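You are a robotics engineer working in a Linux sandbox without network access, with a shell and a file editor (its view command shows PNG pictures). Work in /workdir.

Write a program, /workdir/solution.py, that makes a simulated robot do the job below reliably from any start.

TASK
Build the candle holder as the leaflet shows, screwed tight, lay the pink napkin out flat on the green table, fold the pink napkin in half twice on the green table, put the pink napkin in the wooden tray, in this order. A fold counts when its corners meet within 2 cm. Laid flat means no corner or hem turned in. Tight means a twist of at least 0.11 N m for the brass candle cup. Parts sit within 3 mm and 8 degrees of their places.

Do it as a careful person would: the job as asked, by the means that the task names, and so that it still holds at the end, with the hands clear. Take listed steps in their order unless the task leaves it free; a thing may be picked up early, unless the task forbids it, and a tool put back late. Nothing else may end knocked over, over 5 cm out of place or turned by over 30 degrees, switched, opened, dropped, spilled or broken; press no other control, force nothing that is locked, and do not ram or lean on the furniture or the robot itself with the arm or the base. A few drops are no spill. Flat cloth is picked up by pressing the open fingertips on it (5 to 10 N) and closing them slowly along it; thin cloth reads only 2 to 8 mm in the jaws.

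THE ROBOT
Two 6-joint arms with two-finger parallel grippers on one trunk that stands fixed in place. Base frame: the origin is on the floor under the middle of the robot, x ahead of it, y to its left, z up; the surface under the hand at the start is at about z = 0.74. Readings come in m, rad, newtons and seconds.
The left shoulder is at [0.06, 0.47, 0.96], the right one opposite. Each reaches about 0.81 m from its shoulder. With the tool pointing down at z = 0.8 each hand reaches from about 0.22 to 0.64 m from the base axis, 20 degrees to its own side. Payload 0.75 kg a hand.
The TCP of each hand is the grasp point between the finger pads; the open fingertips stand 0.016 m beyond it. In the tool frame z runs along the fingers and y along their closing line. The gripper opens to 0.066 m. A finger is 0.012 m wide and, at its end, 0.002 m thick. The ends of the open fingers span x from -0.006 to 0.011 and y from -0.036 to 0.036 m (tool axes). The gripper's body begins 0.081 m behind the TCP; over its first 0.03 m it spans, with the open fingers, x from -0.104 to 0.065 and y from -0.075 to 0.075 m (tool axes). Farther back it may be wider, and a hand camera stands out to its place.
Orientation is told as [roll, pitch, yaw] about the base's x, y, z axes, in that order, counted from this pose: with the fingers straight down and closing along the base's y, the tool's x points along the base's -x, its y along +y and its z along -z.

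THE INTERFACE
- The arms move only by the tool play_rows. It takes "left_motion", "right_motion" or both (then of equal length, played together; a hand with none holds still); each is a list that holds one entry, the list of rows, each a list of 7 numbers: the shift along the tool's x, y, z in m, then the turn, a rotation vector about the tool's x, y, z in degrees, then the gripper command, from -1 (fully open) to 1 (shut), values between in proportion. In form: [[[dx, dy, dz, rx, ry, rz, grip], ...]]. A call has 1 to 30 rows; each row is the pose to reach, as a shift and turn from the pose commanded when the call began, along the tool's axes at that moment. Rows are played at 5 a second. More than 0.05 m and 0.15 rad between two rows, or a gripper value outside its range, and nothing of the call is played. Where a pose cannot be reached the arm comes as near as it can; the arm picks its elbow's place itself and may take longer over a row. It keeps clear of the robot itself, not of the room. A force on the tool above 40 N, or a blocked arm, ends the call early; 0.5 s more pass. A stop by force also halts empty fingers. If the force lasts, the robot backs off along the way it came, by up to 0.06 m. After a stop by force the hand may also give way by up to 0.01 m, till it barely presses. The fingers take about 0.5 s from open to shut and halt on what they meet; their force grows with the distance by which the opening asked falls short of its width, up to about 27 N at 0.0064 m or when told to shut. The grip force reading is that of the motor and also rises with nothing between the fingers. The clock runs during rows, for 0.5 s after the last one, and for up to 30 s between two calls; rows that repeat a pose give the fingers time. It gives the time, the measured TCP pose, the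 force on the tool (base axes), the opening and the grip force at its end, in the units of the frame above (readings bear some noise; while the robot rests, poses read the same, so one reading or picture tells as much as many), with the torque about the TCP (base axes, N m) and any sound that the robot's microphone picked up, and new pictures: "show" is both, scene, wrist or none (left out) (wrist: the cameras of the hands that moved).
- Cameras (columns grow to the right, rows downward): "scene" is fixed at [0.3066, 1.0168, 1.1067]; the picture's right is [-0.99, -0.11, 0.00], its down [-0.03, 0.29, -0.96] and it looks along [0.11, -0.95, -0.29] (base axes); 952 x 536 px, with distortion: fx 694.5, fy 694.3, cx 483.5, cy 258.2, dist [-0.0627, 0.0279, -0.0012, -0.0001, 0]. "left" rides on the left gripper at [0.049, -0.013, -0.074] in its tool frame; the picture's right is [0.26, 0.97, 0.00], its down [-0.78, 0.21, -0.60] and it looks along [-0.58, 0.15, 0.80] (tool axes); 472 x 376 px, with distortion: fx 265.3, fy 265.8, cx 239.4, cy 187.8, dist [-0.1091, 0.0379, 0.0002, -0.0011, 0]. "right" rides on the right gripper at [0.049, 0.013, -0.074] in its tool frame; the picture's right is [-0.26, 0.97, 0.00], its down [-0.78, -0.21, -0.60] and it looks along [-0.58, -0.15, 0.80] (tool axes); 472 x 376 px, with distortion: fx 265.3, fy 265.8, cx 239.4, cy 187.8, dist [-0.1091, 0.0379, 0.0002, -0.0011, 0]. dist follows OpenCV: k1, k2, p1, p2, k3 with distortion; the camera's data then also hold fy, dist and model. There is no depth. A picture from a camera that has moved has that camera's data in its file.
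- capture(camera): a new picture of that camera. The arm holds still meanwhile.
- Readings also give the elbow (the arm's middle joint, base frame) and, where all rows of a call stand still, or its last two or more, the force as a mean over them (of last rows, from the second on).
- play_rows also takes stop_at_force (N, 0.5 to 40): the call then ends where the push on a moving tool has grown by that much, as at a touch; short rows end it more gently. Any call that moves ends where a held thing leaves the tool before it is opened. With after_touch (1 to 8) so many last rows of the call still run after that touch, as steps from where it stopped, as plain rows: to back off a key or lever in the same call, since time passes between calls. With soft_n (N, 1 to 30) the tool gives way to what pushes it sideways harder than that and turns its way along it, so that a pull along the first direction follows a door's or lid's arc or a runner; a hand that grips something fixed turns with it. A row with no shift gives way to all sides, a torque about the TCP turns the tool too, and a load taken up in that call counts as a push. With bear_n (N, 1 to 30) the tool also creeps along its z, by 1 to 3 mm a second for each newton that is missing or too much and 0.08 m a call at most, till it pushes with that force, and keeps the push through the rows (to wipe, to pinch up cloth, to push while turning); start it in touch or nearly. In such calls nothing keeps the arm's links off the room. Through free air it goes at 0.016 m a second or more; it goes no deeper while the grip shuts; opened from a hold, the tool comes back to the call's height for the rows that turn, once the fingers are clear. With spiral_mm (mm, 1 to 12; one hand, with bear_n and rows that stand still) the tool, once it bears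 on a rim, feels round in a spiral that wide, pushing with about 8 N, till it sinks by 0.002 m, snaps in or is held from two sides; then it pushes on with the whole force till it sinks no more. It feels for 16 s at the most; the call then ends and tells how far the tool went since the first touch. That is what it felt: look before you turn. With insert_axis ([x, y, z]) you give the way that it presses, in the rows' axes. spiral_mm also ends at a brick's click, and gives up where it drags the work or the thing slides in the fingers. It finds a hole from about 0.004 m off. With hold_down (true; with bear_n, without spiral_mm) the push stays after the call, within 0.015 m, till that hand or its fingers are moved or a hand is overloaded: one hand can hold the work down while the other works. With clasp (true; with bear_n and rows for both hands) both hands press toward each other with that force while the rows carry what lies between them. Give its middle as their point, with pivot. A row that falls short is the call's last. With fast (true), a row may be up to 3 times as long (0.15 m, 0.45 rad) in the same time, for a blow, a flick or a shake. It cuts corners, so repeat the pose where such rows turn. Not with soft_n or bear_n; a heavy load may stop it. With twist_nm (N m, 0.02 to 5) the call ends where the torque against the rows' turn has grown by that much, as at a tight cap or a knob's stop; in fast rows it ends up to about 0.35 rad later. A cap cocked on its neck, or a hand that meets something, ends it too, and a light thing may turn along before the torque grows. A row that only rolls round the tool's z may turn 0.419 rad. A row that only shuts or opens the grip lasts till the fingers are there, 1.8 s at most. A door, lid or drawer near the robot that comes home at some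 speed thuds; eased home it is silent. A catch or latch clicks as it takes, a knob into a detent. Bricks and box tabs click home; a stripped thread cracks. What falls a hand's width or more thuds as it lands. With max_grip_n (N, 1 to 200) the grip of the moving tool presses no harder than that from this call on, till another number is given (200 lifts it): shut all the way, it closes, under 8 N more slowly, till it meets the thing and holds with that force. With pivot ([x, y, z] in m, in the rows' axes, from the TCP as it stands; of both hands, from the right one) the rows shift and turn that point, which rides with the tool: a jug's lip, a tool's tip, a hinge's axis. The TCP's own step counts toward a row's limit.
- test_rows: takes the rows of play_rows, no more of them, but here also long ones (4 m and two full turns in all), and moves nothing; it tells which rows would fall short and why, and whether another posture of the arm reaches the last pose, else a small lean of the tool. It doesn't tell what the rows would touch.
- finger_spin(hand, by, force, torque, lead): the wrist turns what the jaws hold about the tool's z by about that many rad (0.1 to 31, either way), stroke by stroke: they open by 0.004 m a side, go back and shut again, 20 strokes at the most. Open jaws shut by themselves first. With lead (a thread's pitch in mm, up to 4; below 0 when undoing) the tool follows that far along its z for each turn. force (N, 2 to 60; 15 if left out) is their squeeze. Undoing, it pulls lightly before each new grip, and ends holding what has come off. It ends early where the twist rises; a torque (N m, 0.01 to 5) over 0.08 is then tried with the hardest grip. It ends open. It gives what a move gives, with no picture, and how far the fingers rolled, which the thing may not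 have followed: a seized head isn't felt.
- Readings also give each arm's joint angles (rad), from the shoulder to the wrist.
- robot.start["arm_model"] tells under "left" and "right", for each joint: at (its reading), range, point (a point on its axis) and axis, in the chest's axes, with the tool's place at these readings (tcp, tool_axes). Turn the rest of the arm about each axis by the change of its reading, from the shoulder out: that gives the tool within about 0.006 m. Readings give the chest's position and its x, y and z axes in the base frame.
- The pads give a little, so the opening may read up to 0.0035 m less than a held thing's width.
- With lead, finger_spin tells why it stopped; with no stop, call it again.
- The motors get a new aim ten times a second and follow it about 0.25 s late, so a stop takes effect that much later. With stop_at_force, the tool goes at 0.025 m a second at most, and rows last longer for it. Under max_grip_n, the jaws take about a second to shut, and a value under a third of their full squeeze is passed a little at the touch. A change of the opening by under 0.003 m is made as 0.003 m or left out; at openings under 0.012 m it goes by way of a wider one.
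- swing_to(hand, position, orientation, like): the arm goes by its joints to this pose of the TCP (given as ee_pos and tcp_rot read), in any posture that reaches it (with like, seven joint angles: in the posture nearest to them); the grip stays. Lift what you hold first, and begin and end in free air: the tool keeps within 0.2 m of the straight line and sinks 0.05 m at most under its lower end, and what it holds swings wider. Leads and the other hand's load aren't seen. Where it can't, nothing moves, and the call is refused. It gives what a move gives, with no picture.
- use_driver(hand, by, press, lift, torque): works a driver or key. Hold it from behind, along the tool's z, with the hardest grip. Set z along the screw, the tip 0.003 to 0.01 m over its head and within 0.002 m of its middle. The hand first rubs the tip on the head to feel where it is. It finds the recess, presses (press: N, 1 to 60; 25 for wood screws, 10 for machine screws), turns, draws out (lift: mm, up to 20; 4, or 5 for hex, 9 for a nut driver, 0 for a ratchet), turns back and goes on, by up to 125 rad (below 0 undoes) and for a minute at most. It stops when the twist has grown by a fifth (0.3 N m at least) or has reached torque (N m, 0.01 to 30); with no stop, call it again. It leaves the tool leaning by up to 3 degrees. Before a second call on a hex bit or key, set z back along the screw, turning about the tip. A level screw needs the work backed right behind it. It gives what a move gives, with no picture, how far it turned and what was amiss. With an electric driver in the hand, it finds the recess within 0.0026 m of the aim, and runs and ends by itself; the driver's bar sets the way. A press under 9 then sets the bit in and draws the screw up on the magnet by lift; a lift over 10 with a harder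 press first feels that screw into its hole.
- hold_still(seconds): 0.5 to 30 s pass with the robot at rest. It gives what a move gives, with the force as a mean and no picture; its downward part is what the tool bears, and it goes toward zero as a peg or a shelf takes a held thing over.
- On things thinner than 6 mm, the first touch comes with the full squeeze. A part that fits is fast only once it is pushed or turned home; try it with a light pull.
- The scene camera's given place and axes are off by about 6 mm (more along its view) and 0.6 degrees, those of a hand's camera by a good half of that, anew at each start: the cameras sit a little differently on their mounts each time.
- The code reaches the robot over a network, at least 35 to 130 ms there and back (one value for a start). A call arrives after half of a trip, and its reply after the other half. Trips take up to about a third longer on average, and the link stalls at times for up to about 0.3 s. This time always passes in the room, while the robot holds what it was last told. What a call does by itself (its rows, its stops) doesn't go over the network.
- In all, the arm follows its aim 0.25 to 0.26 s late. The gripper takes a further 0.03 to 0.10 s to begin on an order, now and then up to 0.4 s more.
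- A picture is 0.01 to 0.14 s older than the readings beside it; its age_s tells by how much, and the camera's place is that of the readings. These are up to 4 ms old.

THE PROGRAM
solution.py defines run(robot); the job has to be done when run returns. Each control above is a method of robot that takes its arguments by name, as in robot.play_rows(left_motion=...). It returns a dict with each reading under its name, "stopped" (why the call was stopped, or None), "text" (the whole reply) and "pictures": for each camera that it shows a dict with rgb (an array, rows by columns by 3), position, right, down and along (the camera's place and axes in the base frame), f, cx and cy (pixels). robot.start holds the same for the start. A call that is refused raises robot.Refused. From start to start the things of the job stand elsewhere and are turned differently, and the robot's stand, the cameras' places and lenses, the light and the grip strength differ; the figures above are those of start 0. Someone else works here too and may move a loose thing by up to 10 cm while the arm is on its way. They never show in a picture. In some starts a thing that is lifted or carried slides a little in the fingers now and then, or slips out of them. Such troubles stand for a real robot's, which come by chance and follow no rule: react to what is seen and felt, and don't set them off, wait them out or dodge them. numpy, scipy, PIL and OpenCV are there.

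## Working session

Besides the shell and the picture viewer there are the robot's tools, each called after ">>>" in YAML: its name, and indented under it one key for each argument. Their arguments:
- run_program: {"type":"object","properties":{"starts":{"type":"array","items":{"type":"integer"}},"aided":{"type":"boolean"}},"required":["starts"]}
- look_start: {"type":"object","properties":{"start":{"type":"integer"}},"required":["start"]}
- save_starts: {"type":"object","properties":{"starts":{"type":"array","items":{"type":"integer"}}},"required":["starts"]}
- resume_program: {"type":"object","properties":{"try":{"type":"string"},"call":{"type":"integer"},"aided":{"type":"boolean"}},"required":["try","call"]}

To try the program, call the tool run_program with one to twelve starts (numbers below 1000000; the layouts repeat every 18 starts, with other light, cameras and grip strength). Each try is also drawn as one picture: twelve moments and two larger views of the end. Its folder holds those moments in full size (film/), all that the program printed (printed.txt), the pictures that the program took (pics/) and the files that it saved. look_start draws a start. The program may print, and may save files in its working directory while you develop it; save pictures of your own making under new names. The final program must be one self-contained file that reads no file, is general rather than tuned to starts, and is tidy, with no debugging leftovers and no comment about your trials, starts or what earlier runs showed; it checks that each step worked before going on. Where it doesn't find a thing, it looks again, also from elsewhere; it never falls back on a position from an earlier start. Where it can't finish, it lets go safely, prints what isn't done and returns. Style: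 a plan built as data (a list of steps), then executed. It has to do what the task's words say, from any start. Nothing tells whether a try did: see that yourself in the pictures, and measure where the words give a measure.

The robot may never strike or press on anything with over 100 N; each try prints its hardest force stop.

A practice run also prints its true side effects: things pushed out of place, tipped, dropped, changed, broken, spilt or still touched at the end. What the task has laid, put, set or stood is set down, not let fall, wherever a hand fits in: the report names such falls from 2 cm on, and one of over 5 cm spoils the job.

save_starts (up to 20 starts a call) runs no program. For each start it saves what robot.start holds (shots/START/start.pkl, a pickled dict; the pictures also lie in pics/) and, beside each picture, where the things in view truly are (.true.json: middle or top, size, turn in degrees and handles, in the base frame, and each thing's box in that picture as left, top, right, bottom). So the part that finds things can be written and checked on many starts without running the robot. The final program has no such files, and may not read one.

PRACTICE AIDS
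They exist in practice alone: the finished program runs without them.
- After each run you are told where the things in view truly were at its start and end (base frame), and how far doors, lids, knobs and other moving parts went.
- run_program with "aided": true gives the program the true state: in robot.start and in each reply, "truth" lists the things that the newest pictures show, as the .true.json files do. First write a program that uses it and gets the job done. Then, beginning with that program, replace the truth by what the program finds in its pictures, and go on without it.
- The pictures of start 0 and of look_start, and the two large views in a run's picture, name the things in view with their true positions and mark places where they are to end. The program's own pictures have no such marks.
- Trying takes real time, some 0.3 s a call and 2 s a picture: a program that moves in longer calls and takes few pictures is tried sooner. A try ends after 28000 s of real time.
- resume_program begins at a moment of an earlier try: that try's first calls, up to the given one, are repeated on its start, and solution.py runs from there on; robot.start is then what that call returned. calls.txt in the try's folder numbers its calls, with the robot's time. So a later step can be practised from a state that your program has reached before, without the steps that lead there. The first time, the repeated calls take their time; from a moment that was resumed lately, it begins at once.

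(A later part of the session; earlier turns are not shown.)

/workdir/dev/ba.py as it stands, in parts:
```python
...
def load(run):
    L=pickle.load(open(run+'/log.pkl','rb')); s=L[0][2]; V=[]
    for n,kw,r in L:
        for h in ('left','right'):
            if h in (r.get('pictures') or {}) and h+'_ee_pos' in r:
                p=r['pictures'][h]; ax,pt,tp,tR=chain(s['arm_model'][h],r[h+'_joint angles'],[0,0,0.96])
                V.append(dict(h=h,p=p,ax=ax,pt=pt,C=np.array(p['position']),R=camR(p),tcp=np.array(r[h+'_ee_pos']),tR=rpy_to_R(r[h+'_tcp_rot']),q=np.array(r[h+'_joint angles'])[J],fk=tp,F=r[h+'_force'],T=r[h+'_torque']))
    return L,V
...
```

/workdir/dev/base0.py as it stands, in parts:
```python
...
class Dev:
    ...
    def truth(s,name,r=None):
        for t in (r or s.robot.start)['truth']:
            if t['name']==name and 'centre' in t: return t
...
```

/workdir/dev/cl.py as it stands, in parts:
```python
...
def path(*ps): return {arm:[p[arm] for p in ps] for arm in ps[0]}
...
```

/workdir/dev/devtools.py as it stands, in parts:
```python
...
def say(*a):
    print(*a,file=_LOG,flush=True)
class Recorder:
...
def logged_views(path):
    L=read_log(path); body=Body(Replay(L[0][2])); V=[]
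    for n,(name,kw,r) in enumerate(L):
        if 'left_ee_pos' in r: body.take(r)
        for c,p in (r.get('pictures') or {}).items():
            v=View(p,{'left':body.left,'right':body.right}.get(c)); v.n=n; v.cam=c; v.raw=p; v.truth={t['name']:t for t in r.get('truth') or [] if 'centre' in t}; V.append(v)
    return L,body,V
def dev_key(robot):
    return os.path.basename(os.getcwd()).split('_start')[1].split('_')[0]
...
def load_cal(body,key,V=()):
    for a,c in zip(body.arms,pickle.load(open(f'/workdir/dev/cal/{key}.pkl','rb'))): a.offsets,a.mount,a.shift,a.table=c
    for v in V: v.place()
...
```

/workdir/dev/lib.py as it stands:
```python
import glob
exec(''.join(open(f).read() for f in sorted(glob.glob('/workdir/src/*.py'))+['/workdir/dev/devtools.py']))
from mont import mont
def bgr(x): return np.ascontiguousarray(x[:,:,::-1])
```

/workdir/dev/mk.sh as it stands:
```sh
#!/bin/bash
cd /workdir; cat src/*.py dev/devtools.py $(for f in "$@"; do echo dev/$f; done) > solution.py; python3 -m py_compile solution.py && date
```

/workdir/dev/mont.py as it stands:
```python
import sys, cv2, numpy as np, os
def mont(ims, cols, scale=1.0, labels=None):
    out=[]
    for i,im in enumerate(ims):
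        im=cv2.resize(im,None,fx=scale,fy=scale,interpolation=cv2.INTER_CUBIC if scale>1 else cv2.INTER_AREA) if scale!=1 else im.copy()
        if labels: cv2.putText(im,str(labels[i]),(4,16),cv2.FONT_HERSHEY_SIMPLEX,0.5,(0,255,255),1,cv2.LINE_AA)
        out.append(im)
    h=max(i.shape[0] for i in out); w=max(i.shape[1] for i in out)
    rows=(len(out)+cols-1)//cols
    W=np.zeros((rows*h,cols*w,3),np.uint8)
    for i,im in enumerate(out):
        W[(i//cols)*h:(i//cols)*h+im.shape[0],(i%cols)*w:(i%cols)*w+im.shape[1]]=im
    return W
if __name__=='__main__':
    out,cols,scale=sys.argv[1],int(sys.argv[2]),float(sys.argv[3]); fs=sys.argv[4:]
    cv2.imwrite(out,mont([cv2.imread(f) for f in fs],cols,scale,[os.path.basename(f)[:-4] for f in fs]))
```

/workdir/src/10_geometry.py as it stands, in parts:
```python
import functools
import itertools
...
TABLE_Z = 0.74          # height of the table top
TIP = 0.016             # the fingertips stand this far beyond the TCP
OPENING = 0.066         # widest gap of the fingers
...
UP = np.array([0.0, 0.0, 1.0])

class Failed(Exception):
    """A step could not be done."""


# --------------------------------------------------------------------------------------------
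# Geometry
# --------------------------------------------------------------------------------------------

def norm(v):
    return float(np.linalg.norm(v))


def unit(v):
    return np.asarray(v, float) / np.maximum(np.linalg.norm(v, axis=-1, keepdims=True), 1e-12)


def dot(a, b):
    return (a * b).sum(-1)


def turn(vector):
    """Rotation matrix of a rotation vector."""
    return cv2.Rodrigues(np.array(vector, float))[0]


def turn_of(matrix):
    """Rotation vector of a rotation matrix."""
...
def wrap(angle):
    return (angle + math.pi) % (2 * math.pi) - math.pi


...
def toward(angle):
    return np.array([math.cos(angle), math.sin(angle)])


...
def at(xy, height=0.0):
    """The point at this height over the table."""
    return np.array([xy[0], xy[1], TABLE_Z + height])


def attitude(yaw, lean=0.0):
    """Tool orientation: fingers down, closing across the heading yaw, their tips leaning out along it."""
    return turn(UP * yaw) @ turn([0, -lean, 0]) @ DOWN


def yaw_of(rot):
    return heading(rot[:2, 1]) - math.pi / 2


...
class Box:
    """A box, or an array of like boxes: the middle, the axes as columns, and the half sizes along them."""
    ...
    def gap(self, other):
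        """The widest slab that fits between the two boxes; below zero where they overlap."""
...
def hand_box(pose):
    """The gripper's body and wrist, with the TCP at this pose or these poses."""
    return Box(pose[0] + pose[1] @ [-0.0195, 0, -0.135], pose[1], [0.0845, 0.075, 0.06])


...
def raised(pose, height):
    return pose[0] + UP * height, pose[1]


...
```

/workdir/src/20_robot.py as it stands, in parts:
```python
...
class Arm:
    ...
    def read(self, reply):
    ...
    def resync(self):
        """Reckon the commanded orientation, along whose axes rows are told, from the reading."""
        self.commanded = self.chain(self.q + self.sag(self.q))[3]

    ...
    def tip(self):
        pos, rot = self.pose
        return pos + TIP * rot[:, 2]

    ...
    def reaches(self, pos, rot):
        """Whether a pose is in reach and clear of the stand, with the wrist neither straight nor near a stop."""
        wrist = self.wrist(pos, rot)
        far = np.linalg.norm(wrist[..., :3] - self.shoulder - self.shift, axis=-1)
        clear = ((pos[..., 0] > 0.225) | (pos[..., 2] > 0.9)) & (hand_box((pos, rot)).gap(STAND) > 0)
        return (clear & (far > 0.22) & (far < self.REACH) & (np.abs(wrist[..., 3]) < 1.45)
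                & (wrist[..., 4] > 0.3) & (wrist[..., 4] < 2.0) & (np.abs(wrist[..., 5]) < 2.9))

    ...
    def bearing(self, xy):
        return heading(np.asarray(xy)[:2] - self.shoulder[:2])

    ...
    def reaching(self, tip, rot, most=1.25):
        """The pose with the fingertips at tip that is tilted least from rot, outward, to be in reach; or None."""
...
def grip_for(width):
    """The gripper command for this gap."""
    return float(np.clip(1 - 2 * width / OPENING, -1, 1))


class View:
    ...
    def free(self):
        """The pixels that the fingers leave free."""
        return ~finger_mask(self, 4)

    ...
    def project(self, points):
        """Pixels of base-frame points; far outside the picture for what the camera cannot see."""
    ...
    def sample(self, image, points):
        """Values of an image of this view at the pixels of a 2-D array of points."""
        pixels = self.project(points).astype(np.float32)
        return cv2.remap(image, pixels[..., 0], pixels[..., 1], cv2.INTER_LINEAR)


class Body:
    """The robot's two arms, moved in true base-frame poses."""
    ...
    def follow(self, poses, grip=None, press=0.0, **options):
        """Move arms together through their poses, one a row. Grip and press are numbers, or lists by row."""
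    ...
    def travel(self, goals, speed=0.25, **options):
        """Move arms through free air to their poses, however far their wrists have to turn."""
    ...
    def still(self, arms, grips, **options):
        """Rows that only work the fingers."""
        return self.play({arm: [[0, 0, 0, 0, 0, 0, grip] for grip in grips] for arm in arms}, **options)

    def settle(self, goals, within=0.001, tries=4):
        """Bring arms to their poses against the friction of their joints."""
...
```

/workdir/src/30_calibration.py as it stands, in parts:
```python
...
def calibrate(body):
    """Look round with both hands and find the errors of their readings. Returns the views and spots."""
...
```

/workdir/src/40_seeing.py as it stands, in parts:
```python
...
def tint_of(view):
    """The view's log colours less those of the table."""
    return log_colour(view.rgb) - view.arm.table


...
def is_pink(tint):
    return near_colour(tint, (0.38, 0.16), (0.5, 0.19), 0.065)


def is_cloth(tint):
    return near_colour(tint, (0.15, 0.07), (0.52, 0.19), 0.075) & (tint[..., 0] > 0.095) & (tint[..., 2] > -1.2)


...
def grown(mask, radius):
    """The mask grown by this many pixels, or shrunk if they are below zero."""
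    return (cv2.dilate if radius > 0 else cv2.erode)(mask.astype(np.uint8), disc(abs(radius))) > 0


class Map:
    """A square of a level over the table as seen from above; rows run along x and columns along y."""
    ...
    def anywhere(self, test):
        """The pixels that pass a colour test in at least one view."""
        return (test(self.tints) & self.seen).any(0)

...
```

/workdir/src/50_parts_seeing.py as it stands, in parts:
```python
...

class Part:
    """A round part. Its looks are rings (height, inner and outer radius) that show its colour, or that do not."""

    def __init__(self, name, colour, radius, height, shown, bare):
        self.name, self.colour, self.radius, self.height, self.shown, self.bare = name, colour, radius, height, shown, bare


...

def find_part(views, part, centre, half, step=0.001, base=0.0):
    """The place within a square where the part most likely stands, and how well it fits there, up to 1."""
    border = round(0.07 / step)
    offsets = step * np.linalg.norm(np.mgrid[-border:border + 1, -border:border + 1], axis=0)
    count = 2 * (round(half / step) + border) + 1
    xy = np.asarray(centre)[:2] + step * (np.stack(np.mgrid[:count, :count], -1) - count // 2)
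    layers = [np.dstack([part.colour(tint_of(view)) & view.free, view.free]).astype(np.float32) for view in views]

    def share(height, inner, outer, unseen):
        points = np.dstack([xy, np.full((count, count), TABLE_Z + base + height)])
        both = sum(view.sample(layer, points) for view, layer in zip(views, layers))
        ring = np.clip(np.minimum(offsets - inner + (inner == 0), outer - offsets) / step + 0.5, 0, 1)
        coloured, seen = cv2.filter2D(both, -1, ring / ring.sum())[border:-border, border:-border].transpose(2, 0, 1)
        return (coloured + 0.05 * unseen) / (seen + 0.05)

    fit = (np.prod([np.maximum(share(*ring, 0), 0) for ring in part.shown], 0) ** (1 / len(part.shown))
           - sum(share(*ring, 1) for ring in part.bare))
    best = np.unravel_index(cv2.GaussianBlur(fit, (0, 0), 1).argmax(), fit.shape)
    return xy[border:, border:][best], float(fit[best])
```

View /workdir/v/a.png

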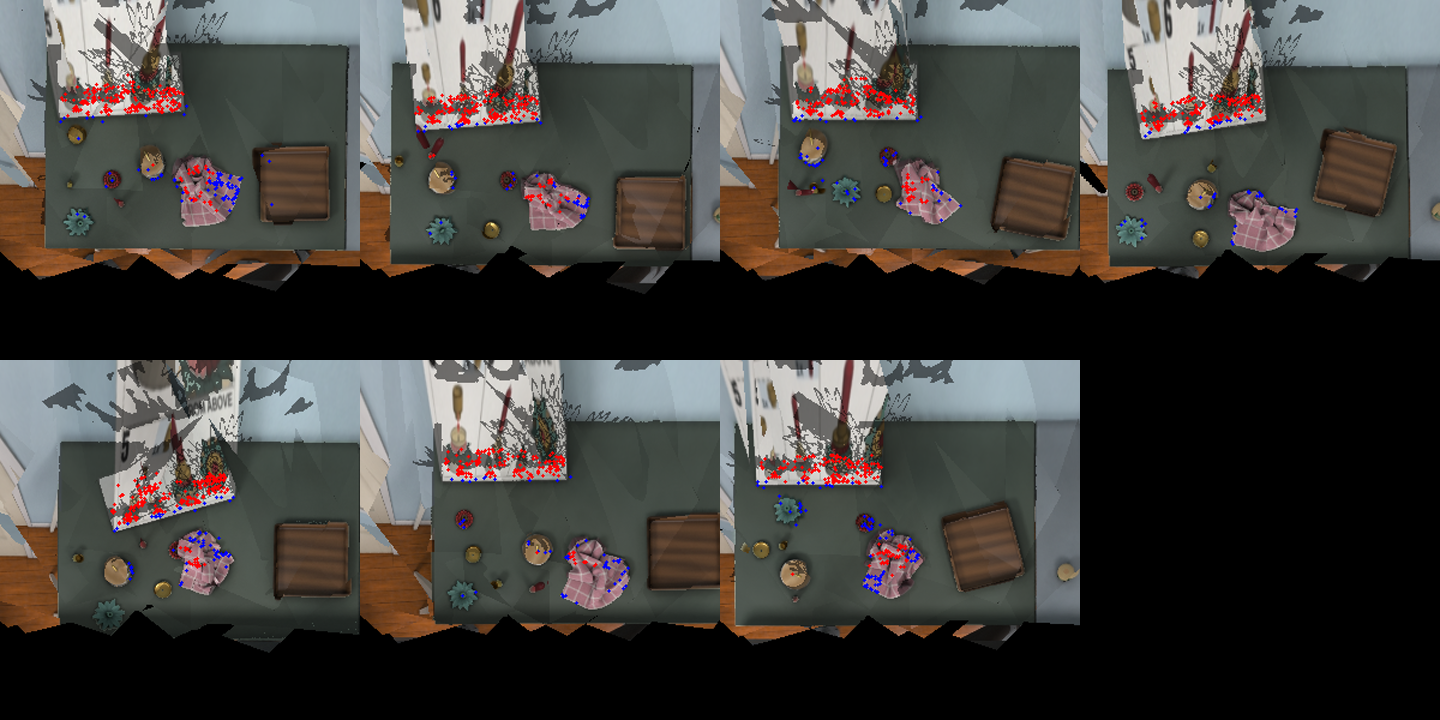

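```bash
cd /workdir; python3 - <<'P'
s=open('/workdir/src/10_geometry.py').read()
s=s.replace('''class Failed(Exception):
    """A step could not be done."""
''','''class Failed(Exception):
    """A step could not be done."""


class Again(Failed):
    """A step went wrong in a way that another try may mend."""
''')
open('/workdir/src/10_geometry.py','w').write(s)
s=open('/workdir/src/50_parts_seeing.py').read()
a=s.index('class Part:'); b=s.index('def find_part')
s=s[:a]+'''@dataclasses.dataclass(eq=False)
class Part:
    """A round part of the holder."""

    name: str
    radius: float
    height: float
    seat: float         # the height of its underside in the finished holder
    width: float        # where it is held
    gap: float          # of the fingers as they go round it
    hold: float         # the height of the fingertips over its underside
    colour: object      # the test for its colour
    shown: list         # rings (height, inner radius, outer radius) that show this colour
    bare: list          # and rings that do not


FOOT = Part("birch foot", 0.047, 0.059, 0.0, 0.006, 0.03, 0.03,
            is_birch, [(0.024, 0.008, 0.044)], [(0.024, 0.047, 0.058)])
COLLAR = Part("leaf collar", 0.056, 0.012, 0.024, 0.018, 0.03, 0.003,
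              is_teal, [(0.006, 0.0, 0.042)], [(0.006, 0.046, 0.066)])
RING = Part("berry ring", 0.03, 0.012, 0.036, 0.058, OPENING, 0.0,
            is_red, [(0.007, 0.015, 0.028)], [(0.012, 0.0, 0.009), (0.006, 0.03, 0.04)])
DISH = Part("drip dish", 0.027, 0.011, 0.048, 0.054, OPENING, 0.0,
            is_brass, [(0.006, 0.008, 0.027)], [(0.006, 0.028, 0.038)])
CUP = Part("candle cup", 0.014, 0.03, 0.05, 0.028, 0.046, 0.012,
           is_brass, [(0.015, 0.0, 0.014), (0.027, 0.008, 0.014)], [(0.02, 0.016, 0.032)])
CANDLE = Part("candle", 0.0105, 0.075, 0.062, 0.021, 0.04, 0.035,
              is_red, [(h, 0.0, 0.0105) for h in (0.003, 0.035, 0.068)], [(0.035, 0.012, 0.028)])
PARTS = [FOOT, COLLAR, RING, DISH, CUP, CANDLE]


'''+s[b:]
s=s.replace('''        return (coloured + 0.05 * unseen) / (seen + 0.05)

    fit = (np.prod([np.maximum(share(*ring, 0), 0) for ring in part.shown], 0) ** (1 / len(part.shown))
           - sum(share(*ring, 1) for ring in part.bare))''','''        return np.maximum(coloured + 0.03 * unseen, 0) / (seen + 0.03)

    fit = (np.prod([share(*ring, 0) for ring in part.shown], 0) ** (1 / len(part.shown))
           * np.prod([1 - share(*ring, 1) ** 1.5 for ring in part.bare], 0))''')
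s+='''def find_leaflet(spots):
    """A box round the leaflet's board, from the spots that lie in one sloping plane; or None."""
    spots = spots[(np.abs(spots - [0.72, 0.22, 0.89]) < [0.25, 0.45, 0.135]).all(1)]
    if len(spots) < 20:
        return None
    a, b, c = spots[np.random.default_rng(0).integers(len(spots), size=(3, 400))]
    normals = unit(np.cross(b - a, c - a))
    on = (np.abs(spots @ normals.T - dot(normals, a)) < 0.005) & (np.abs(normals[:, 0]) > 0.6)
    board = spots[on[:, on.sum(0).argmax()]]
    if len(board) < 20:
        return None
    normal = np.linalg.svd(board - board.mean(0), full_matrices=False)[2][2]
    level = unit(np.cross(UP, normal))
    axes = np.stack([level, np.cross(normal, level), normal], 1)
    low, high = (board @ axes).min(0), (board @ axes).max(0)
    return Box(axes @ (low + high) / 2, axes, np.maximum((high - low) / 2 + [0.015, 0.06, 0], [0.21, 0.16, 0]))


class Room:
    """What stands where on the table."""

    def __init__(self, views, spots):
        self.map = Map(views, (0.5, 0.05), 0.6, step=0.004)
        self.leaflet = find_leaflet(spots)
        self.places = {part: find_part(views, part, (0.48, 0.25), 0.36, 0.003)[0] for part in PARTS}
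        self.built = [FOOT]
        bare = self.map.anywhere(is_table)
        for part, xy in self.places.items():
            bare |= np.linalg.norm(self.map.xy - xy, axis=-1) < part.radius + 0.012
        self.space = cv2.distanceTransform(grown(grown(bare, 2), -2).astype(np.uint8), cv2.DIST_L2, 5) * self.map.step

    def things(self, but=None):
        """The place, radius and height of each loose part and of the holder as far as it is built."""
        things = [(self.places[part], part.radius, part.height) for part in PARTS if part not in self.built + [but]]
        if but not in self.built:
            things += [(self.places[FOOT], part.radius, part.seat + part.height) for part in self.built]
        return things

    def boxes(self, but=None):
        """Boxes round all that the hands must keep off."""
        boxes = [Box(at(xy, height / 2), np.eye(3), (0.9 * radius, 0.9 * radius, height / 2))
                 for xy, radius, height in self.things(but)]
        return boxes + [self.leaflet] * (self.leaflet is not None)

    def free_spot(self, arm, part, radius, liking):
        """The spot in easy reach, with this much room round it, that a function of places likes best."""
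        xy = self.map.xy[self.space > radius + 0.005]
        far = np.linalg.norm(xy - arm.shoulder[:2], axis=1)
        xy = xy[(far > 0.27) & (far < 0.53) & (xy[:, 0] > 0.29)]
        room = np.full(len(xy), 0.03)
        for place, own, _ in self.things(part):
            room = np.minimum(room, np.linalg.norm(xy - place, axis=1) - own - radius)
        if self.leaflet:
            above = np.c_[xy, np.full(len(xy), TABLE_Z + 0.16)]
            room = np.minimum(room, Box(above, np.eye(3), (0.115, 0.115, 0.04)).gap(self.leaflet))
        if not (room > 0.008).any():
            raise Failed("there is no room for the " + part.name)
        return xy[np.where(room > 0.008, liking(xy) + 3 * room, -np.inf).argmax()]


'''
open('/workdir/src/50_parts_seeing.py','w').write(s)
s=open('/workdir/src/10_geometry.py').read().replace('import functools','import dataclasses\nimport functools'); open('/workdir/src/10_geometry.py','w').write(s)
P
cat > src/55_holder.py <<'P'
# --------------------------------------------------------------------------------------------
# Building the candle holder
# --------------------------------------------------------------------------------------------

class Builder:
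    """The left hand's work on the candle holder."""

    def __init__(self, body, room):
        self.body, self.room, self.arm = body, room, body.left
        self.grasped = None     # the middle of the held part's underside, and its axis, in tool axes

    def go(self, *path, **options):
        return self.body.go(self.arm, *path, **options)

    def over(self, xy, height, rot):
        """The pose near this orientation that has the fingertips at this height over a place."""
        pose = self.arm.reaching(at(xy, height), rot)
        if pose is None:
            raise Failed("a part is out of reach")
        return pose

    def fly(self, pose, **options):
        """Take the empty hand over everything on the table to a pose."""
        height = max(height for _, _, height in self.room.things()) + 0.035
        here = self.arm.pose
        if norm(pose[0][:2] - here[0][:2]) > 0.02 or norm(turn_of(pose[1] @ here[1].T)) > 0.3:
            if self.arm.tip[2] < TABLE_Z + height - 0.01:
                self.go(self.over(self.arm.tip, height, here[1]))
            self.body.travel({self.arm: raised(pose, max(0, TABLE_Z + height + TIP - pose[0][2]))}, **options)
        self.go(pose, **options)

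    def grasp_pose(self, part, xy, base=0.0, view=None):
        """The most upright pose to take a part in, clear of its neighbours."""
        arm, boxes = self.arm, self.room.boxes(part)
        yaws, leans = np.meshgrid(np.radians(np.arange(-90, 91, 10)), np.arange(0, 0.81, 0.05))
        rot = np.array([attitude(arm.bearing(xy) + yaw, lean) for yaw, lean in zip(yaws.flat, leans.flat)])
        pos = at(xy, base + part.hold + 0.005) - (TIP - 0.005) * rot[:, :, 2]
        cost = (6 * leans + 0.2 * yaws ** 2).ravel()
        outward = np.r_[toward(arm.bearing(xy)), 0] * 0.015
        cost[~(arm.reaches(pos, rot) & arm.reaches(pos + outward + 0.03 * UP, rot))] = np.inf
        hand = [hand_box((pos, rot)), Box(pos + rot @ [0.003, 0, 0], rot, (0.012, part.gap / 2 + 0.008, TIP)),
                Box(pos + rot @ [0, 0, -0.05], rot, (0.03, part.gap / 2 + 0.022, 0.034))]
        for box in boxes:
            cost += 400 * np.maximum(0.012 - np.min([own.gap(box) for own in hand], 0), 0)
        if view and part.hold == 0:
            tips = [at(xy) + rot @ [x, y * part.gap / 2, 0] for x in (-0.008, 0, 0.012) for y in (-1.1, -0.9, 0.9, 1.1)]
            cost += 3 * view.sample(is_cloth(tint_of(view)).astype(np.float32), np.array(tips)).mean(0)
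        best = cost.argmin()
        if not np.isfinite(cost[best]):
            raise Failed("the " + part.name + " is out of reach")
        return pos[best], rot[best]

    def search(self, part):
        """Look for a part over the whole left half of the table."""
        views = []
        for x, y, yaw in ((0.28, 0.40, -0.3), (0.42, 0.42, -1.0), (0.42, 0.25, -0.2), (0.30, 0.18, -0.6), (0.36, 0.05, 0.2)):
            self.fly(self.over((x, y), 0.22, attitude(yaw)), grip=-1)
            views.append(self.body.view(self.arm))
        xy, fit = find_part(views, part, (0.48, 0.22), 0.38, 0.003)
        say("W search", part.name, xy, fit)
        if fit < 0.3:
            raise Again("the " + part.name + " is not to be seen")
        self.room.places[part] = xy

    def sight(self, part, height, base=0.0):
        """Hover over a part until it is seen right under the hand. Returns the pose to take it in."""
        view = None
        for _ in range(6):
            xy = self.room.places[part]
            rot = self.grasp_pose(part, xy, base, view)[1]
            self.fly(self.over(xy, height, rot), grip=-1)
            view = self.body.view(self.arm)
            found, fit = find_part([view], part, xy, 0.015, base=base)
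            if fit < 0.45:
                found, fit = find_part([view], part, xy, 0.12, 0.002, base)
            say("W sight", part.name, height, found, round(fit, 2), true_of(self.body, part) - np.r_[found, 0])
            if fit < 0.3:
                self.search(part)
                continue
            self.room.places[part] = found
            pose = self.grasp_pose(part, found, base, view)
            if norm(found - xy) < 0.012 and norm(turn_of(pose[1] @ rot.T)) < 0.4:
                return pose
        raise Again("the " + part.name + " is not where it was seen")

    def take(self, part, pose, base=0.0):
        """Go down round a part and shut the fingers on it."""
        arm, body = self.arm, self.body
        above = raised(pose, part.height - part.hold + 0.01)
        self.go(above, grip=-1)
        xy, fit = find_part([body.view(arm)], part, self.room.places[part], 0.012, base=base)
        shift = np.r_[xy - self.room.places[part], 0]
        say("W near", part.name, xy, round(fit, 2), shift, true_of(body, part) - np.r_[xy, 0])
        if fit < 0.25 or norm(shift) > 0.008:
            raise Again("the " + part.name + " has moved")
        pose, above = (pose[0] + shift, pose[1]), (above[0] + shift, above[1])
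        self.go(above, grip=grip_for(part.gap), rest=1)
        body.settle({arm: above})
        self.go(raised(pose, 0.003), speed=0.04)
        body.follow({arm: [pose, pose]}, press=2.0 * (part.hold < 0.005))
        before = arm.pose
        body.still([arm], [grip_for(w) for w in np.linspace(part.gap, part.width - 0.004, 4)[1:]] + [1])
        say("W grip", part.name, arm.width, arm.pos - pose[0], arm.pos - before[0], arm.force)
        if not -0.005 < arm.width - part.width < 0.003:
            raise Again("the " + part.name + " is not in the fingers")
        middle = arm.rot.T @ (at(xy, base) - pose[0])
        self.grasped = np.array([middle[0], 0, middle[2]]), arm.rot.T @ UP

    def holding(self, xy, base, yaw):
        """The pose that has the held part upright, with its underside at this height over a place."""
        middle, axis = self.grasped
        rot = attitude(yaw)
        swing = np.cross(rot @ axis, UP)
        rot = turn(unit(swing) * math.asin(norm(swing))) @ rot
        return at(xy, base) - rot @ middle, rot

    def held_at(self):
        pos, rot = self.arm.pose
        return pos + rot @ self.grasped[0]

    def carry(self, part, *path, **options):
        if self.go(*path, **options) or self.arm.width < part.width - 0.006:
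            raise Again("the " + part.name + " has slipped out")

    def bring(self, part, xy, base):
        """Carry the held part over what is in the way to a height over a place, and see how it sits in the fingers."""
        arm, start = self.arm, self.held_at()[:2]
        radius = max(own.radius for own in self.room.built) if part in self.room.built else part.radius
        line = np.linspace(start, xy, 30)
        height = max([base] + [height + 0.012 for place, own, height in self.room.things(part)
                               if np.linalg.norm(line - place, axis=1).min() < own + max(radius, 0.05) + 0.01])
        yaw = arm.bearing(xy)
        self.carry(part, raised(arm.pose, 0.015), speed=0.06)
        self.carry(part, self.holding(start + 0.015 * unit(xy - start), height, yaw_of(arm.rot)),
                   self.holding(xy, height, yaw), self.holding(xy, base, yaw), speed=0.15)
        return yaw

    def let_go(self, part):
        """Open the fingers a little and lift them off a part."""
        arm = self.arm
        self.body.follow({arm: [arm.pose] * 2})
        self.body.still([arm], [grip_for(w) for w in np.linspace(part.width, part.gap, 3)])
        self.go(raised(arm.pose, part.height - part.hold + 0.015), speed=0.08)
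        self.grasped = None

    def shift(self, part, xy):
        """Set the held part down at another place on the table."""
        yaw = self.bring(part, xy, 0.012)
        self.carry(part, self.holding(xy, 0.003, yaw), speed=0.04)
        self.body.follow({self.arm: [self.holding(xy, 0, yaw)] * 2}, press=2.0)
        self.room.places[part] = self.held_at()[:2]
        say("W put", part.name, self.held_at())
        self.let_go(part)

    def set_foot(self):
        """Stand the foot in easy reach, as far from the napkin's side of the table as there is room."""
        pose = self.sight(FOOT, 0.11)
        here = self.room.places[FOOT]
        site = self.room.free_spot(self.arm, FOOT, COLLAR.radius,
                                   lambda xy: xy[:, 1] - 0.25 * np.linalg.norm(xy - here, axis=1))
        self.take(FOOT, pose)
        self.shift(FOOT, site)

    def find_stack(self):
        """Find the stud by the top part of the holder."""
        arm, top = self.arm, self.room.built[-1]
        xy = self.room.places[FOOT]
        self.fly(self.over(xy, top.seat + top.height + 0.05, attitude(arm.bearing(xy))), grip=-1)
        xy, fit = find_part([self.body.view(arm)], top, xy, 0.015, 0.0005, top.seat)
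        say("W stack", top.name, xy, round(fit, 2), true_of(self.body, top) - np.r_[xy, 0], true_of(self.body, FOOT)[:2] - xy)
        self.room.places[FOOT] = xy

    def pick_upright(self, part):
        """Take a part with the fingers straight down, after bringing it nearer if it stands far off."""
        pose = self.sight(part, 0.11)
        self.take(part, pose)
        if pose[1][2, 2] > -0.999:
            here = self.room.places[part]
            self.shift(part, self.room.free_spot(self.arm, part, max(part.radius, 0.04),
                                                 lambda xy: -np.linalg.norm(xy - here, axis=1)))
            self.take(part, self.sight(part, 0.11))

    def mount(self, part):
        arm, body, room = self.arm, self.body, self.room
        self.pick_upright(part)
        rim = CUP.seat + CUP.height if part is CANDLE else FOOT.height
        xy = room.places[FOOT]
        yaw = self.bring(part, xy, rim + 0.012)
        held = self.held_at()
        seen, fit = find_part([body.view(arm)], part, held, 0.008, 0.0005, held[2] - TABLE_Z)
        say("W hand", part.name, seen - held[:2], round(fit, 2), "true off", true_of(body, part) - true_of(body, FOOT), "believed", held[:2] - xy)
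        body.settle({arm: self.holding(xy, rim + 0.005, yaw)}, 0.0006)
        body.view(arm)
        say("W above", "true off", true_of(body, part) - true_of(body, FOOT), "believed", self.held_at()[:2] - xy)
        self.carry(part, self.holding(xy, rim - 0.007, yaw), speed=0.02, rest=2)
        say("W tried", self.held_at() - at(xy, rim), arm.force)
        if self.held_at()[2] > TABLE_Z + rim - 0.004:
            body.still([arm], [1] * 5, bear_n=6, spiral_mm=5)
            say("W spiral", self.held_at() - at(xy, rim), arm.force)
            xy = self.held_at()[:2]
        if part is not CUP:
            self.carry(part, self.holding(xy, part.seat + 0.002, yaw), speed=0.04)
            body.follow({arm: [self.holding(xy, part.seat, yaw)] * 2}, press=3.0)
        say("W seat", self.held_at() - at(xy, part.seat), arm.force)
        body.view(arm)
        room.places[FOOT] = xy
        if part is CUP:
            for _ in range(2):
                body.take(body.robot.finger_spin(hand="left", by=14, lead=1.0, torque=0.15))
                arm.resync()
                body.view(arm)
                say("W spin", self.held_at() - at(xy, part.seat), true_of(body, CUP), [body.robot.truth[n]["yaw"] for n in ("birch foot", "brass candle cup")])
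        self.let_go(part)
        room.built.append(part)
        self.find_stack()


P
cat >> dev/devtools.py <<'P'
TRUE_NAMES={'birch foot':'birch foot','leaf collar':'teal leaf collar','berry ring':'red berry ring','drip dish':'brass drip dish','candle cup':'brass candle cup','candle':'short red candle'}
def true_of(body,part):
    t=body.robot.truth.get(TRUE_NAMES[part.name])
    return np.array(t['centre'])-[0,0,TABLE_Z+part.height/2] if t else np.zeros(3)
P
cat > dev/y1.py <<'P'
def run(robot):
    robot=Recorder(robot); body=Body(robot)
    views,spots,share,unsure=calibrate(body)
    pickle.dump([(a.offsets,a.mount,a.shift,a.table) for a in body.arms],open(f'/workdir/dev/cal/{dev_key(robot)}.pkl','wb'))
    room=Room(views,spots); b=Builder(body,room)
    try:
        b.set_foot(); b.find_stack()
        for p in PARTS[1:]: b.mount(p)
    except Failed as e: say('W FAILED',e); print('failed',e)
P
sed -i 's/^from mont/import sys; sys.path.insert(0,"\/workdir\/dev")\nfrom mont/' dev/lib.py
cat > dev/h4.py <<'P'
import sys; sys.path.insert(0,'/workdir/dev')
from lib import *
for k in '1 2 3 4 6 8 12'.split():
    L,body,V=logged_views('runs/006_start'+k); load_cal(body,k,V)
    vs=[v for v in V if v.arm and 0<v.n<28]; t=time.time()
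    room=Room(vs,pickle.load(open(f'dev/cal/spots{k}.pk','rb'))); b=Builder(body,room); here=room.places[FOOT]
    print(k,room.leaflet.middle,room.leaflet.axes[:,2],room.free_spot(body.left,FOOT,COLLAR.radius,lambda xy: xy[:, 1] - 0.25 * np.linalg.norm(xy - here, axis=1)),round(time.time()-t,1))
    print('   ',[(round(find_part(vs,p,room.places[p],0.01)[1],2),round(wrap(yaw_of(r)-body.left.bearing(room.places[p])),1),round(math.acos(-r[2,2]),2)) for p in PARTS for r in [b.grasp_pose(p,room.places[p])[1]]])
P
python3 dev/h4.py
```

```text
1 [0.7756 0.2438 0.8751] [ 0.8673  0.0417 -0.496 ] [0.556 0.434] 2.9
    [(0.91, 0.0, 0.1), (0.93, 0.0, 0.0), (0.89, 0.0, 0.0), (0.87, 0.2, 0.15), (0.84, 0.0, 0.0), (0.63, 0.0, 0.0)]
2 [0.735  0.2591 0.8531] [-0.8629 -0.0597  0.5018] [0.452 0.482] 2.7
    [(0.92, 0.0, 0.0), (0.93, 0.0, 0.0), (0.81, 0.0, 0.0), (0.91, 0.0, 0.0), (0.75, 0.0, 0.0), (0.63, 0.2, 0.0)]
3 [0.7678 0.185  0.8749] [ 0.8693 -0.0058 -0.4943] [0.58 0.39] 2.7
    [(0.9, 0.0, 0.0), (0.95, 0.0, 0.0), (0.76, 0.0, 0.35), (0.93, 0.0, 0.0), (0.83, -0.9, 0.0), (0.6, 0.0, 0.0)]
4 [0.7282 0.2431 0.8452] [-0.8508 -0.1298  0.5093] [0.56  0.494] 2.6
    [(0.89, 0.0, 0.0), (0.92, 0.0, 0.0), (0.79, 0.0, 0.0), (0.94, 0.7, 0.0), (0.69, 0.0, 0.0), (0.64, 0.0, 0.0)]
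6 [0.6569 0.0879 0.8749] [-0.8282 -0.2363  0.5081] [0.364 0.394] 2.6Traceback (most recent call last):
  File "/workdir/dev/h4.py", line 8, in <module>
    print('   ',[(round(find_part(vs,p,room.places[p],0.01)[1],2),round(wrap(yaw_of(r)-body.left.bearing(room.places[p])),1),round(math.acos(-r[2,2]),2)) for p in PARTS for r in [b.grasp_pose(p,room.places[p])[1]]])
                                                                                                                                                                                   ~~~~~~~~~~~~^^^^^^^^^^^^^^^^^^
  File "<string>", line 1078, in grasp_pose
lib.Failed: the candle cup is out of reach
```

```bash
cd /workdir; cat > dev/h5.py <<'P'
import sys; sys.path.insert(0,'/workdir/dev')
from lib import *
k='6'
L,body,V=logged_views('runs/006_start'+k); load_cal(body,k,V)
vs=[v for v in V if v.arm and 0<v.n<28]
for p in PARTS: print(p.name,find_part(vs,p,(0.48,0.25),0.36,0.003))
print(find_part(vs,CUP,(0.44,0.39),0.02,0.003))
ims=[]
for v in vs:
    q=v.project(at((0.47,0.06),0.005))
    if (q>30).all() and (q<v.size-30).all() and v.free[int(q[1]),int(q[0])]: ims.append(cv2.resize(cv2.getRectSubPix(bgr(v.rgb),(120,120),tuple(map(float,q))),None,fx=2.5,fy=2.5,interpolation=cv2.INTER_CUBIC))
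cv2.imwrite('v/a.png',mont(ims[:5],5,1))
P
python3 dev/h5.py
```

```text
birch foot (array([0.387, 0.253]), 0.9085606336593628)
leaf collar (array([0.249, 0.289]), 0.9253515005111694)
berry ring (array([0.462, 0.055]), 0.3860953152179718)
drip dish (array([0.33 , 0.106]), 0.9109957814216614)
candle cup (array([0.21 , 0.604]), 0.7671184539794922)
candle (array([0.48 , 0.169]), 0.6223750710487366)
(array([0.434, 0.393]), 0.7548476457595825)
```

View /workdir/v/a.png

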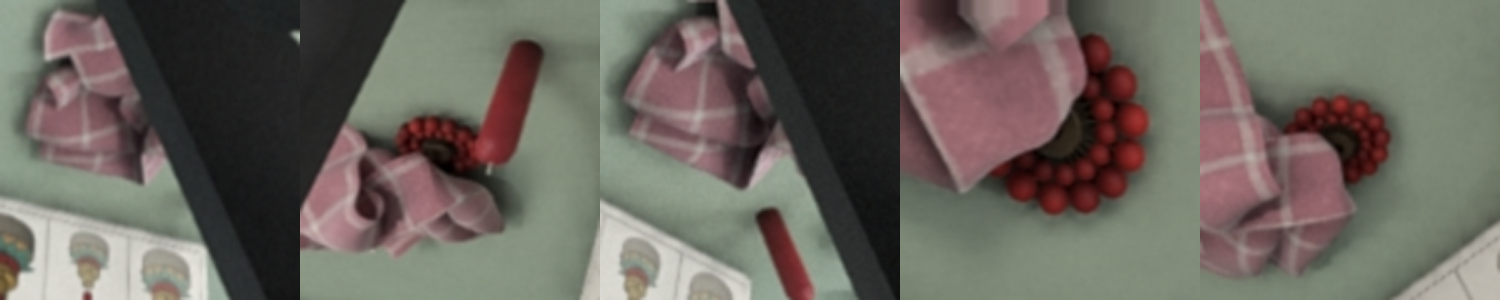

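```bash
cd /workdir; python3 - <<'P'
s=open('/workdir/src/50_parts_seeing.py').read()
a=s.index('    layers = [np.dstack([part.colour'); b=s.index('    best = np.unravel_index(cv2.GaussianBlur(fit')
s=s[:a]+'''    tints = [tint_of(view) for view in views]
    open_to_view = [view.free & ~grown(grown(is_pink(tint), -2), 4) for view, tint in zip(views, tints)]

    def share(colour, height, inner, outer, unseen):
        points = np.dstack([xy, np.full((count, count), TABLE_Z + base + height)])
        both = sum(view.sample(np.dstack([colour(tint) & free, free]).astype(np.float32), points)
                   for view, tint, free in zip(views, tints, open_to_view))
        ring = np.clip(np.minimum(offsets - inner + (inner == 0), outer - offsets) / step + 0.5, 0, 1)
        coloured, seen = cv2.filter2D(both, -1, ring / ring.sum())[border:-border, border:-border].transpose(2, 0, 1)
        return np.clip(np.maximum(coloured + 0.03 * unseen, 0) / (seen + 0.03), 0, 1)

    fit = (np.prod([share(part.colour, *ring, 0) for ring in part.shown], 0) ** (1 / len(part.shown))
           * np.prod([1 - share(part.colour, *ring, 1) ** 1.5 for ring in part.bare], 0))
    if half > 0.05:
        fit *= np.minimum(4 * share(is_table, -base, 0.05, 0.07, 0), 1)
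'''+s[b:]
s=s.replace("return xy[np.where(room > 0.008, liking(xy) + 3 * room, -np.inf).argmax()]","""strain = np.maximum(np.linalg.norm(xy - arm.shoulder[:2], axis=1) - 0.46, 0)
        return xy[np.where(room > 0.008, liking(xy) + 3 * room - strain, -np.inf).argmax()]""").replace("self.space > radius + 0.005","self.space > radius + 0.012")
open('/workdir/src/50_parts_seeing.py','w').write(s)
P
python3 dev/h4.py; sed -i 's/^def run(robot):/def run(robot):/' dev/y1.py; dev/mk.sh y1.py
```

```text
1 [0.7756 0.2438 0.8751] [ 0.8673  0.0417 -0.496 ] [0.548 0.362] 6.8
    [(0.91, 0.0, 0.1), (0.93, 0.0, 0.0), (0.89, 0.0, 0.0), (0.87, 0.2, 0.15), (0.84, 0.0, 0.0), (0.63, 0.0, 0.0)]
2 [0.735  0.2591 0.8531] [-0.8629 -0.0597  0.5018] [0.452 0.478] 5.5
    [(0.92, 0.0, 0.0), (0.93, 0.0, 0.0), (0.82, 0.0, 0.0), (0.91, 0.0, 0.0), (0.75, 0.0, 0.0), (0.63, 0.2, 0.0)]
3 [0.7678 0.185  0.8749] [ 0.8693 -0.0058 -0.4943] [0.552 0.382] 5.4
    [(0.9, 0.0, 0.0), (0.95, 0.0, 0.0), (0.8, 0.0, 0.35), (0.93, 0.0, 0.0), (0.83, -0.9, 0.0), (0.6, 0.0, 0.0)]
4 [0.7282 0.2431 0.8452] [-0.8508 -0.1298  0.5093] [0.56  0.486] 5.6
    [(0.89, 0.0, 0.0), (0.92, 0.0, 0.0), (0.79, 0.0, 0.0), (0.94, 0.7, 0.0), (0.69, 0.0, 0.0), (0.64, 0.0, 0.0)]
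6 [0.6569 0.0879 0.8749] [-0.8282 -0.2363  0.5081] [0.344 0.386] 5.4
    [(0.91, 0.0, 0.0), (0.93, -1.6, 0.2), (0.68, 0.0, 0.05), (0.94, 0.0, 0.0), (0.76, 0.0, 0.0), (0.64, 0.0, 0.0)]
8 [0.7492 0.155  0.8437] [-0.8646 -0.0065  0.5024] [0.452 0.158] 5.3
    [(0.93, 0.0, 0.05), (0.94, 0.0, 0.0), (0.84, 0.0, 0.0), (0.94, 0.0, 0.0), (0.88, 0.0, 0.0), (0.63, 0.0, 0.0)]
12 [0.7317 0.3098 0.843 ] [ 0.8678 -0.0111 -0.4967] [0.352 0.526] 5.3
    [(0.93, 0.0, 0.0), (0.95, 0.0, 0.0), (0.91, 0.0, 0.05), (0.89, -1.0, 0.0), (0.84, 0.2, 0.0), (0.63, 0.3, 0.0)]
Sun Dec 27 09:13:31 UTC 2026
```

```bash
cd /workdir; python3 - <<'P'
s=open('/workdir/src/55_holder.py').read()
s=s.replace("np.arange(0, 0.81, 0.05))","np.arange(-10, 17) * 0.05)").replace("(6 * leans + 0.2","(6 * np.abs(leans) + 0.2")
open('/workdir/src/55_holder.py','w').write(s)
P
python3 dev/h4.py | grep -A1 '^6'; dev/mk.sh y1.py
```

```text
6 [0.6569 0.0879 0.8749] [-0.8282 -0.2363  0.5081] [0.344 0.386] 5.9
    [(0.91, 0.0, 0.0), (0.93, 0.7, 0.05), (0.68, 0.0, 0.05), (0.94, 0.0, 0.0), (0.76, 0.0, 0.0), (0.64, 0.0, 0.0)]
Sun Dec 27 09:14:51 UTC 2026
```

>>> run_program:
  starts: [11,16,2]
  aided: true

```text
start 11: the program ran to its end; ended at 383 s after 223 calls; force stops 0; side effects: none; picture: runs/032_start11/film.png
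truly, at the start (base frame, m): birch foot middle [0.439, 0.361, 0.769], turned 174.0 degrees; teal leaf collar middle [0.303, 0.368, 0.746], turned 88.0 degrees; red berry ring middle [0.379, 0.206, 0.746], turned 72.0 degrees; brass drip dish middle [0.559, 0.246, 0.745], turned 171.0 degrees; short red candle middle [0.303, 0.463, 0.777], turned 33.0 degrees; brass candle cup middle [0.573, 0.148, 0.755], turned 120.0 degrees; pink napkin middle [0.395, 0.024, 0.756], its own corners [[0.436, 0.031, 0.741], [0.473, -0.026, 0.748], [0.392, -0.087, 0.741], [0.309, 0.135, 0.741]], 31% lying open; green table top [0.555, 0.0, 0.74], turned -90.0 degrees; wooden tray top [0.422, -0.355, 0.745], turned -86.0 degrees; wooden tray middle [0.422, -0.355, 0.754], turned -86.0 degrees
truly, at the end (base frame, m): birch foot middle [0.447, 0.433, 0.769], turned -175.0 degrees; teal leaf collar middle [0.448, 0.434, 0.77], turned 102.0 degrees; red berry ring middle [0.448, 0.434, 0.782], turned 65.0 degrees; brass drip dish middle [0.448, 0.433, 0.793], turned 144.0 degrees; short red candle middle [0.363, 0.438, 0.751], turned 87.0 degrees; brass candle cup middle [0.447, 0.433, 0.807], turned -28.0 degrees; pink napkin middle [0.395, 0.024, 0.756], its own corners [[0.436, 0.031, 0.741], [0.473, -0.026, 0.748], [0.392, -0.087, 0.741], [0.309, 0.135, 0.741]], 31% lying open; green table top [0.555, 0.0, 0.74], turned -90.0 degrees; wooden tray top [0.422, -0.355, 0.745], turned -86.0 degrees; wooden tray middle [0.422, -0.355, 0.754], turned -86.0 degrees; twine roll middle [0.385, -0.6, 0.759], turned -90.0 degrees; brown mailer left inner wall middle [0.36, -0.706, 0.741], turned to -0.0 degrees (shut 90.0, open 0.0); brown mailer left wall top middle [0.36, -0.735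, 0.741], turned to -0.0 degrees (shut 90.0, open 0.0); candle holder leaflet middle [0.766, 0.185, 0.873], turned -84.0 degrees; brown mailer left outer wall middle [0.36, -0.765, 0.741], turned to -0.0 degrees (shut 90.0, open 0.0); brown mailer left front ear middle [0.283, -0.773, 0.741], turned to -0.0 degrees (shut 90.0, open 0.0)
truly, parts that move: brown mailer left inner wall turns from 90 (shut) to 0 (open) degrees: -0 at the start, -0 to -0 on the way, -0 at the end; brown mailer left outer wall turns from 90 (shut) to 0 (open) degrees: -0 at the start, -0 to -0 on the way, -0 at the end; brown mailer left front ear turns from 90 (shut) to 0 (open) degrees: -0 at the start, -0 to -0 on the way, -0 at the end; brown mailer left back ear turns from 90 (shut) to 0 (open) degrees: 0 at the start, 0 to 0 on the way, 0 at the end; brown mailer left wall top turns from 90 (shut) to 0 (open) degrees: -0 at the start, -0 to -0 on the way, -0 at the end

start 16: the program ran to its end; ended at 215 s after 176 calls; force stops 0; side effects: ch dish on the floor; picture: runs/032_start16/film.png
truly, at the start (base frame, m): birch foot middle [0.485, 0.17, 0.769], turned 164.0 degrees; teal leaf collar middle [0.333, 0.221, 0.746], turned -95.0 degrees; red berry ring middle [0.606, 0.28, 0.746], turned -107.0 degrees; brass drip dish middle [0.656, 0.125, 0.745], turned 173.0 degrees; short red candle middle [0.442, 0.367, 0.777], turned 166.0 degrees; brass candle cup middle [0.421, 0.283, 0.755], turned 83.0 degrees; pink napkin middle [0.468, -0.038, 0.753], its own corners [[0.507, -0.007, 0.741], [0.555, -0.074, 0.741], [0.447, -0.2, 0.741], [0.356, 0.052, 0.741]], 39% lying open; green table top [0.605, -0.05, 0.74], turned -90.0 degrees; wooden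 tray top [0.411, -0.364, 0.745], turned -94.0 degrees; wooden tray middle [0.411, -0.364, 0.754], turned -94.0 degrees
truly, at the end (base frame, m): birch foot middle [0.533, 0.385, 0.769], turned -170.0 degrees; teal leaf collar middle [0.532, 0.384, 0.77], turned -61.0 degrees; red berry ring middle [0.645, 0.406, 0.746], turned -100.0 degrees; short red candle middle [0.442, 0.367, 0.777], turned 166.0 degrees; brass candle cup middle [0.447, 0.313, 0.753], turned 152.0 degrees; pink napkin middle [0.468, -0.038, 0.753], its own corners [[0.507, -0.007, 0.741], [0.555, -0.074, 0.741], [0.447, -0.2, 0.741], [0.356, 0.052, 0.741]], 39% lying open; green table top [0.605, -0.05, 0.74], turned -90.0 degrees; wooden tray top [0.411, -0.364, 0.745], turned -94.0 degrees; wooden tray middle [0.411, -0.364, 0.754], turned -94.0 degrees; twine roll middle [0.435, -0.65, 0.759], turned -90.0 degrees; candle holder leaflet middle [0.831, 0.122, 0.873], turned -90.0 degrees; brown mailer left inner wall middle [0.41, -0.756, 0.741], turned to -0.0 degrees (shut 90.0, open 0.0)
truly, parts that move: brown mailer left inner wall turns from 90 (shut) to 0 (open) degrees: -0 at the start, -0 to -0 on the way, -0 at the end
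failed the candle cup has slipped out

start 2: the program ran to its end; ended at 299 s after 193 calls; force stops 0; side effects: none; picture: runs/032_start2/film.png
truly, at the start (base frame, m): birch foot middle [0.494, 0.38, 0.769], turned -92.0 degrees; teal leaf collar middle [0.328, 0.376, 0.746], turned 147.0 degrees; red berry ring middle [0.496, 0.157, 0.746], turned -157.0 degrees; brass drip dish middle [0.332, 0.208, 0.745], turned -169.0 degrees; short red candle middle [0.576, 0.413, 0.777], turned 138.0 degrees; brass candle cup middle [0.549, 0.519, 0.755], turned 139.0 degrees; pink napkin middle [0.437, 0.021, 0.758], its own corners [[0.461, 0.062, 0.741], [0.519, 0.013, 0.741], [0.425, -0.079, 0.741], [0.335, 0.081, 0.742]], 30% lying open; green table top [0.555, 0.05, 0.74], turned -90.0 degrees; wooden tray top [0.39, -0.316, 0.745], turned -90.0 degrees; candle holder leaflet middle [0.77, 0.264, 0.873], turned -85.0 degrees; wooden tray middle [0.39, -0.316, 0.754], turned -90.0 degrees
truly, at the end (base frame, m): birch foot middle [0.458, 0.499, 0.769], turned -89.0 degrees; teal leaf collar middle [0.458, 0.498, 0.77], turned 157.0 degrees; red berry ring middle [0.459, 0.499, 0.783], turned -150.0 degrees; brass drip dish middle [0.46, 0.498, 0.795], turned -150.0 degrees; short red candle middle [0.576, 0.413, 0.777], turned 138.0 degrees; brass candle cup middle [0.474, 0.486, 0.803], turned 28.0 degrees; pink napkin middle [0.437, 0.021, 0.758], its own corners [[0.461, 0.062, 0.741], [0.519, 0.013, 0.741], [0.425, -0.079, 0.741], [0.335, 0.081, 0.742]], 30% lying open; green table top [0.555, 0.05, 0.74], turned -90.0 degrees; wooden tray top [0.39, -0.316, 0.745], turned -90.0 degrees; twine roll middle [0.385, -0.55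, 0.759], turned -90.0 degrees; wooden tray middle [0.39, -0.316, 0.754], turned -90.0 degrees; brown mailer left inner wall middle [0.36, -0.656, 0.741], turned to -0.0 degrees (shut 90.0, open 0.0); candle holder leaflet middle [0.77, 0.264, 0.873], turned -85.0 degrees; brown mailer left wall top middle [0.36, -0.685, 0.741], turned to -0.0 degrees (shut 90.0, open 0.0); brown mailer left outer wall middle [0.36, -0.715, 0.741], turned to -0.0 degrees (shut 90.0, open 0.0); brown mailer left front ear middle [0.283, -0.723, 0.741], turned to -0.0 degrees (shut 90.0, open 0.0)
truly, parts that move: brown mailer left inner wall turns from 90 (shut) to 0 (open) degrees: -0 at the start, -0 to -0 on the way, -0 at the end; brown mailer left wall top turns from 90 (shut) to 0 (open) degrees: -0 at the start, -0 to -0 on the way, -0 at the end; brown mailer left outer wall turns from 90 (shut) to 0 (open) degrees: -0 at the start, -0 to -0 on the way, -0 at the end; brown mailer left back ear turns from 90 (shut) to 0 (open) degrees: 0 at the start, 0 to 0 on the way, 0 at the end; brown mailer left front ear turns from 90 (shut) to 0 (open) degrees: -0 at the start, -0 to -0 on the way, -0 at the end; brown mailer left lid wing turns from 90 (shut) to 0 (open) degrees: 0 at the start, 0 to 0 on the way, 0 at the end; light switch rocker turns from -7 (shut) to 7 (open) degrees: 7 at the start, 7 to 7 on the way, 7 at the end
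failed a part is out of reach
```

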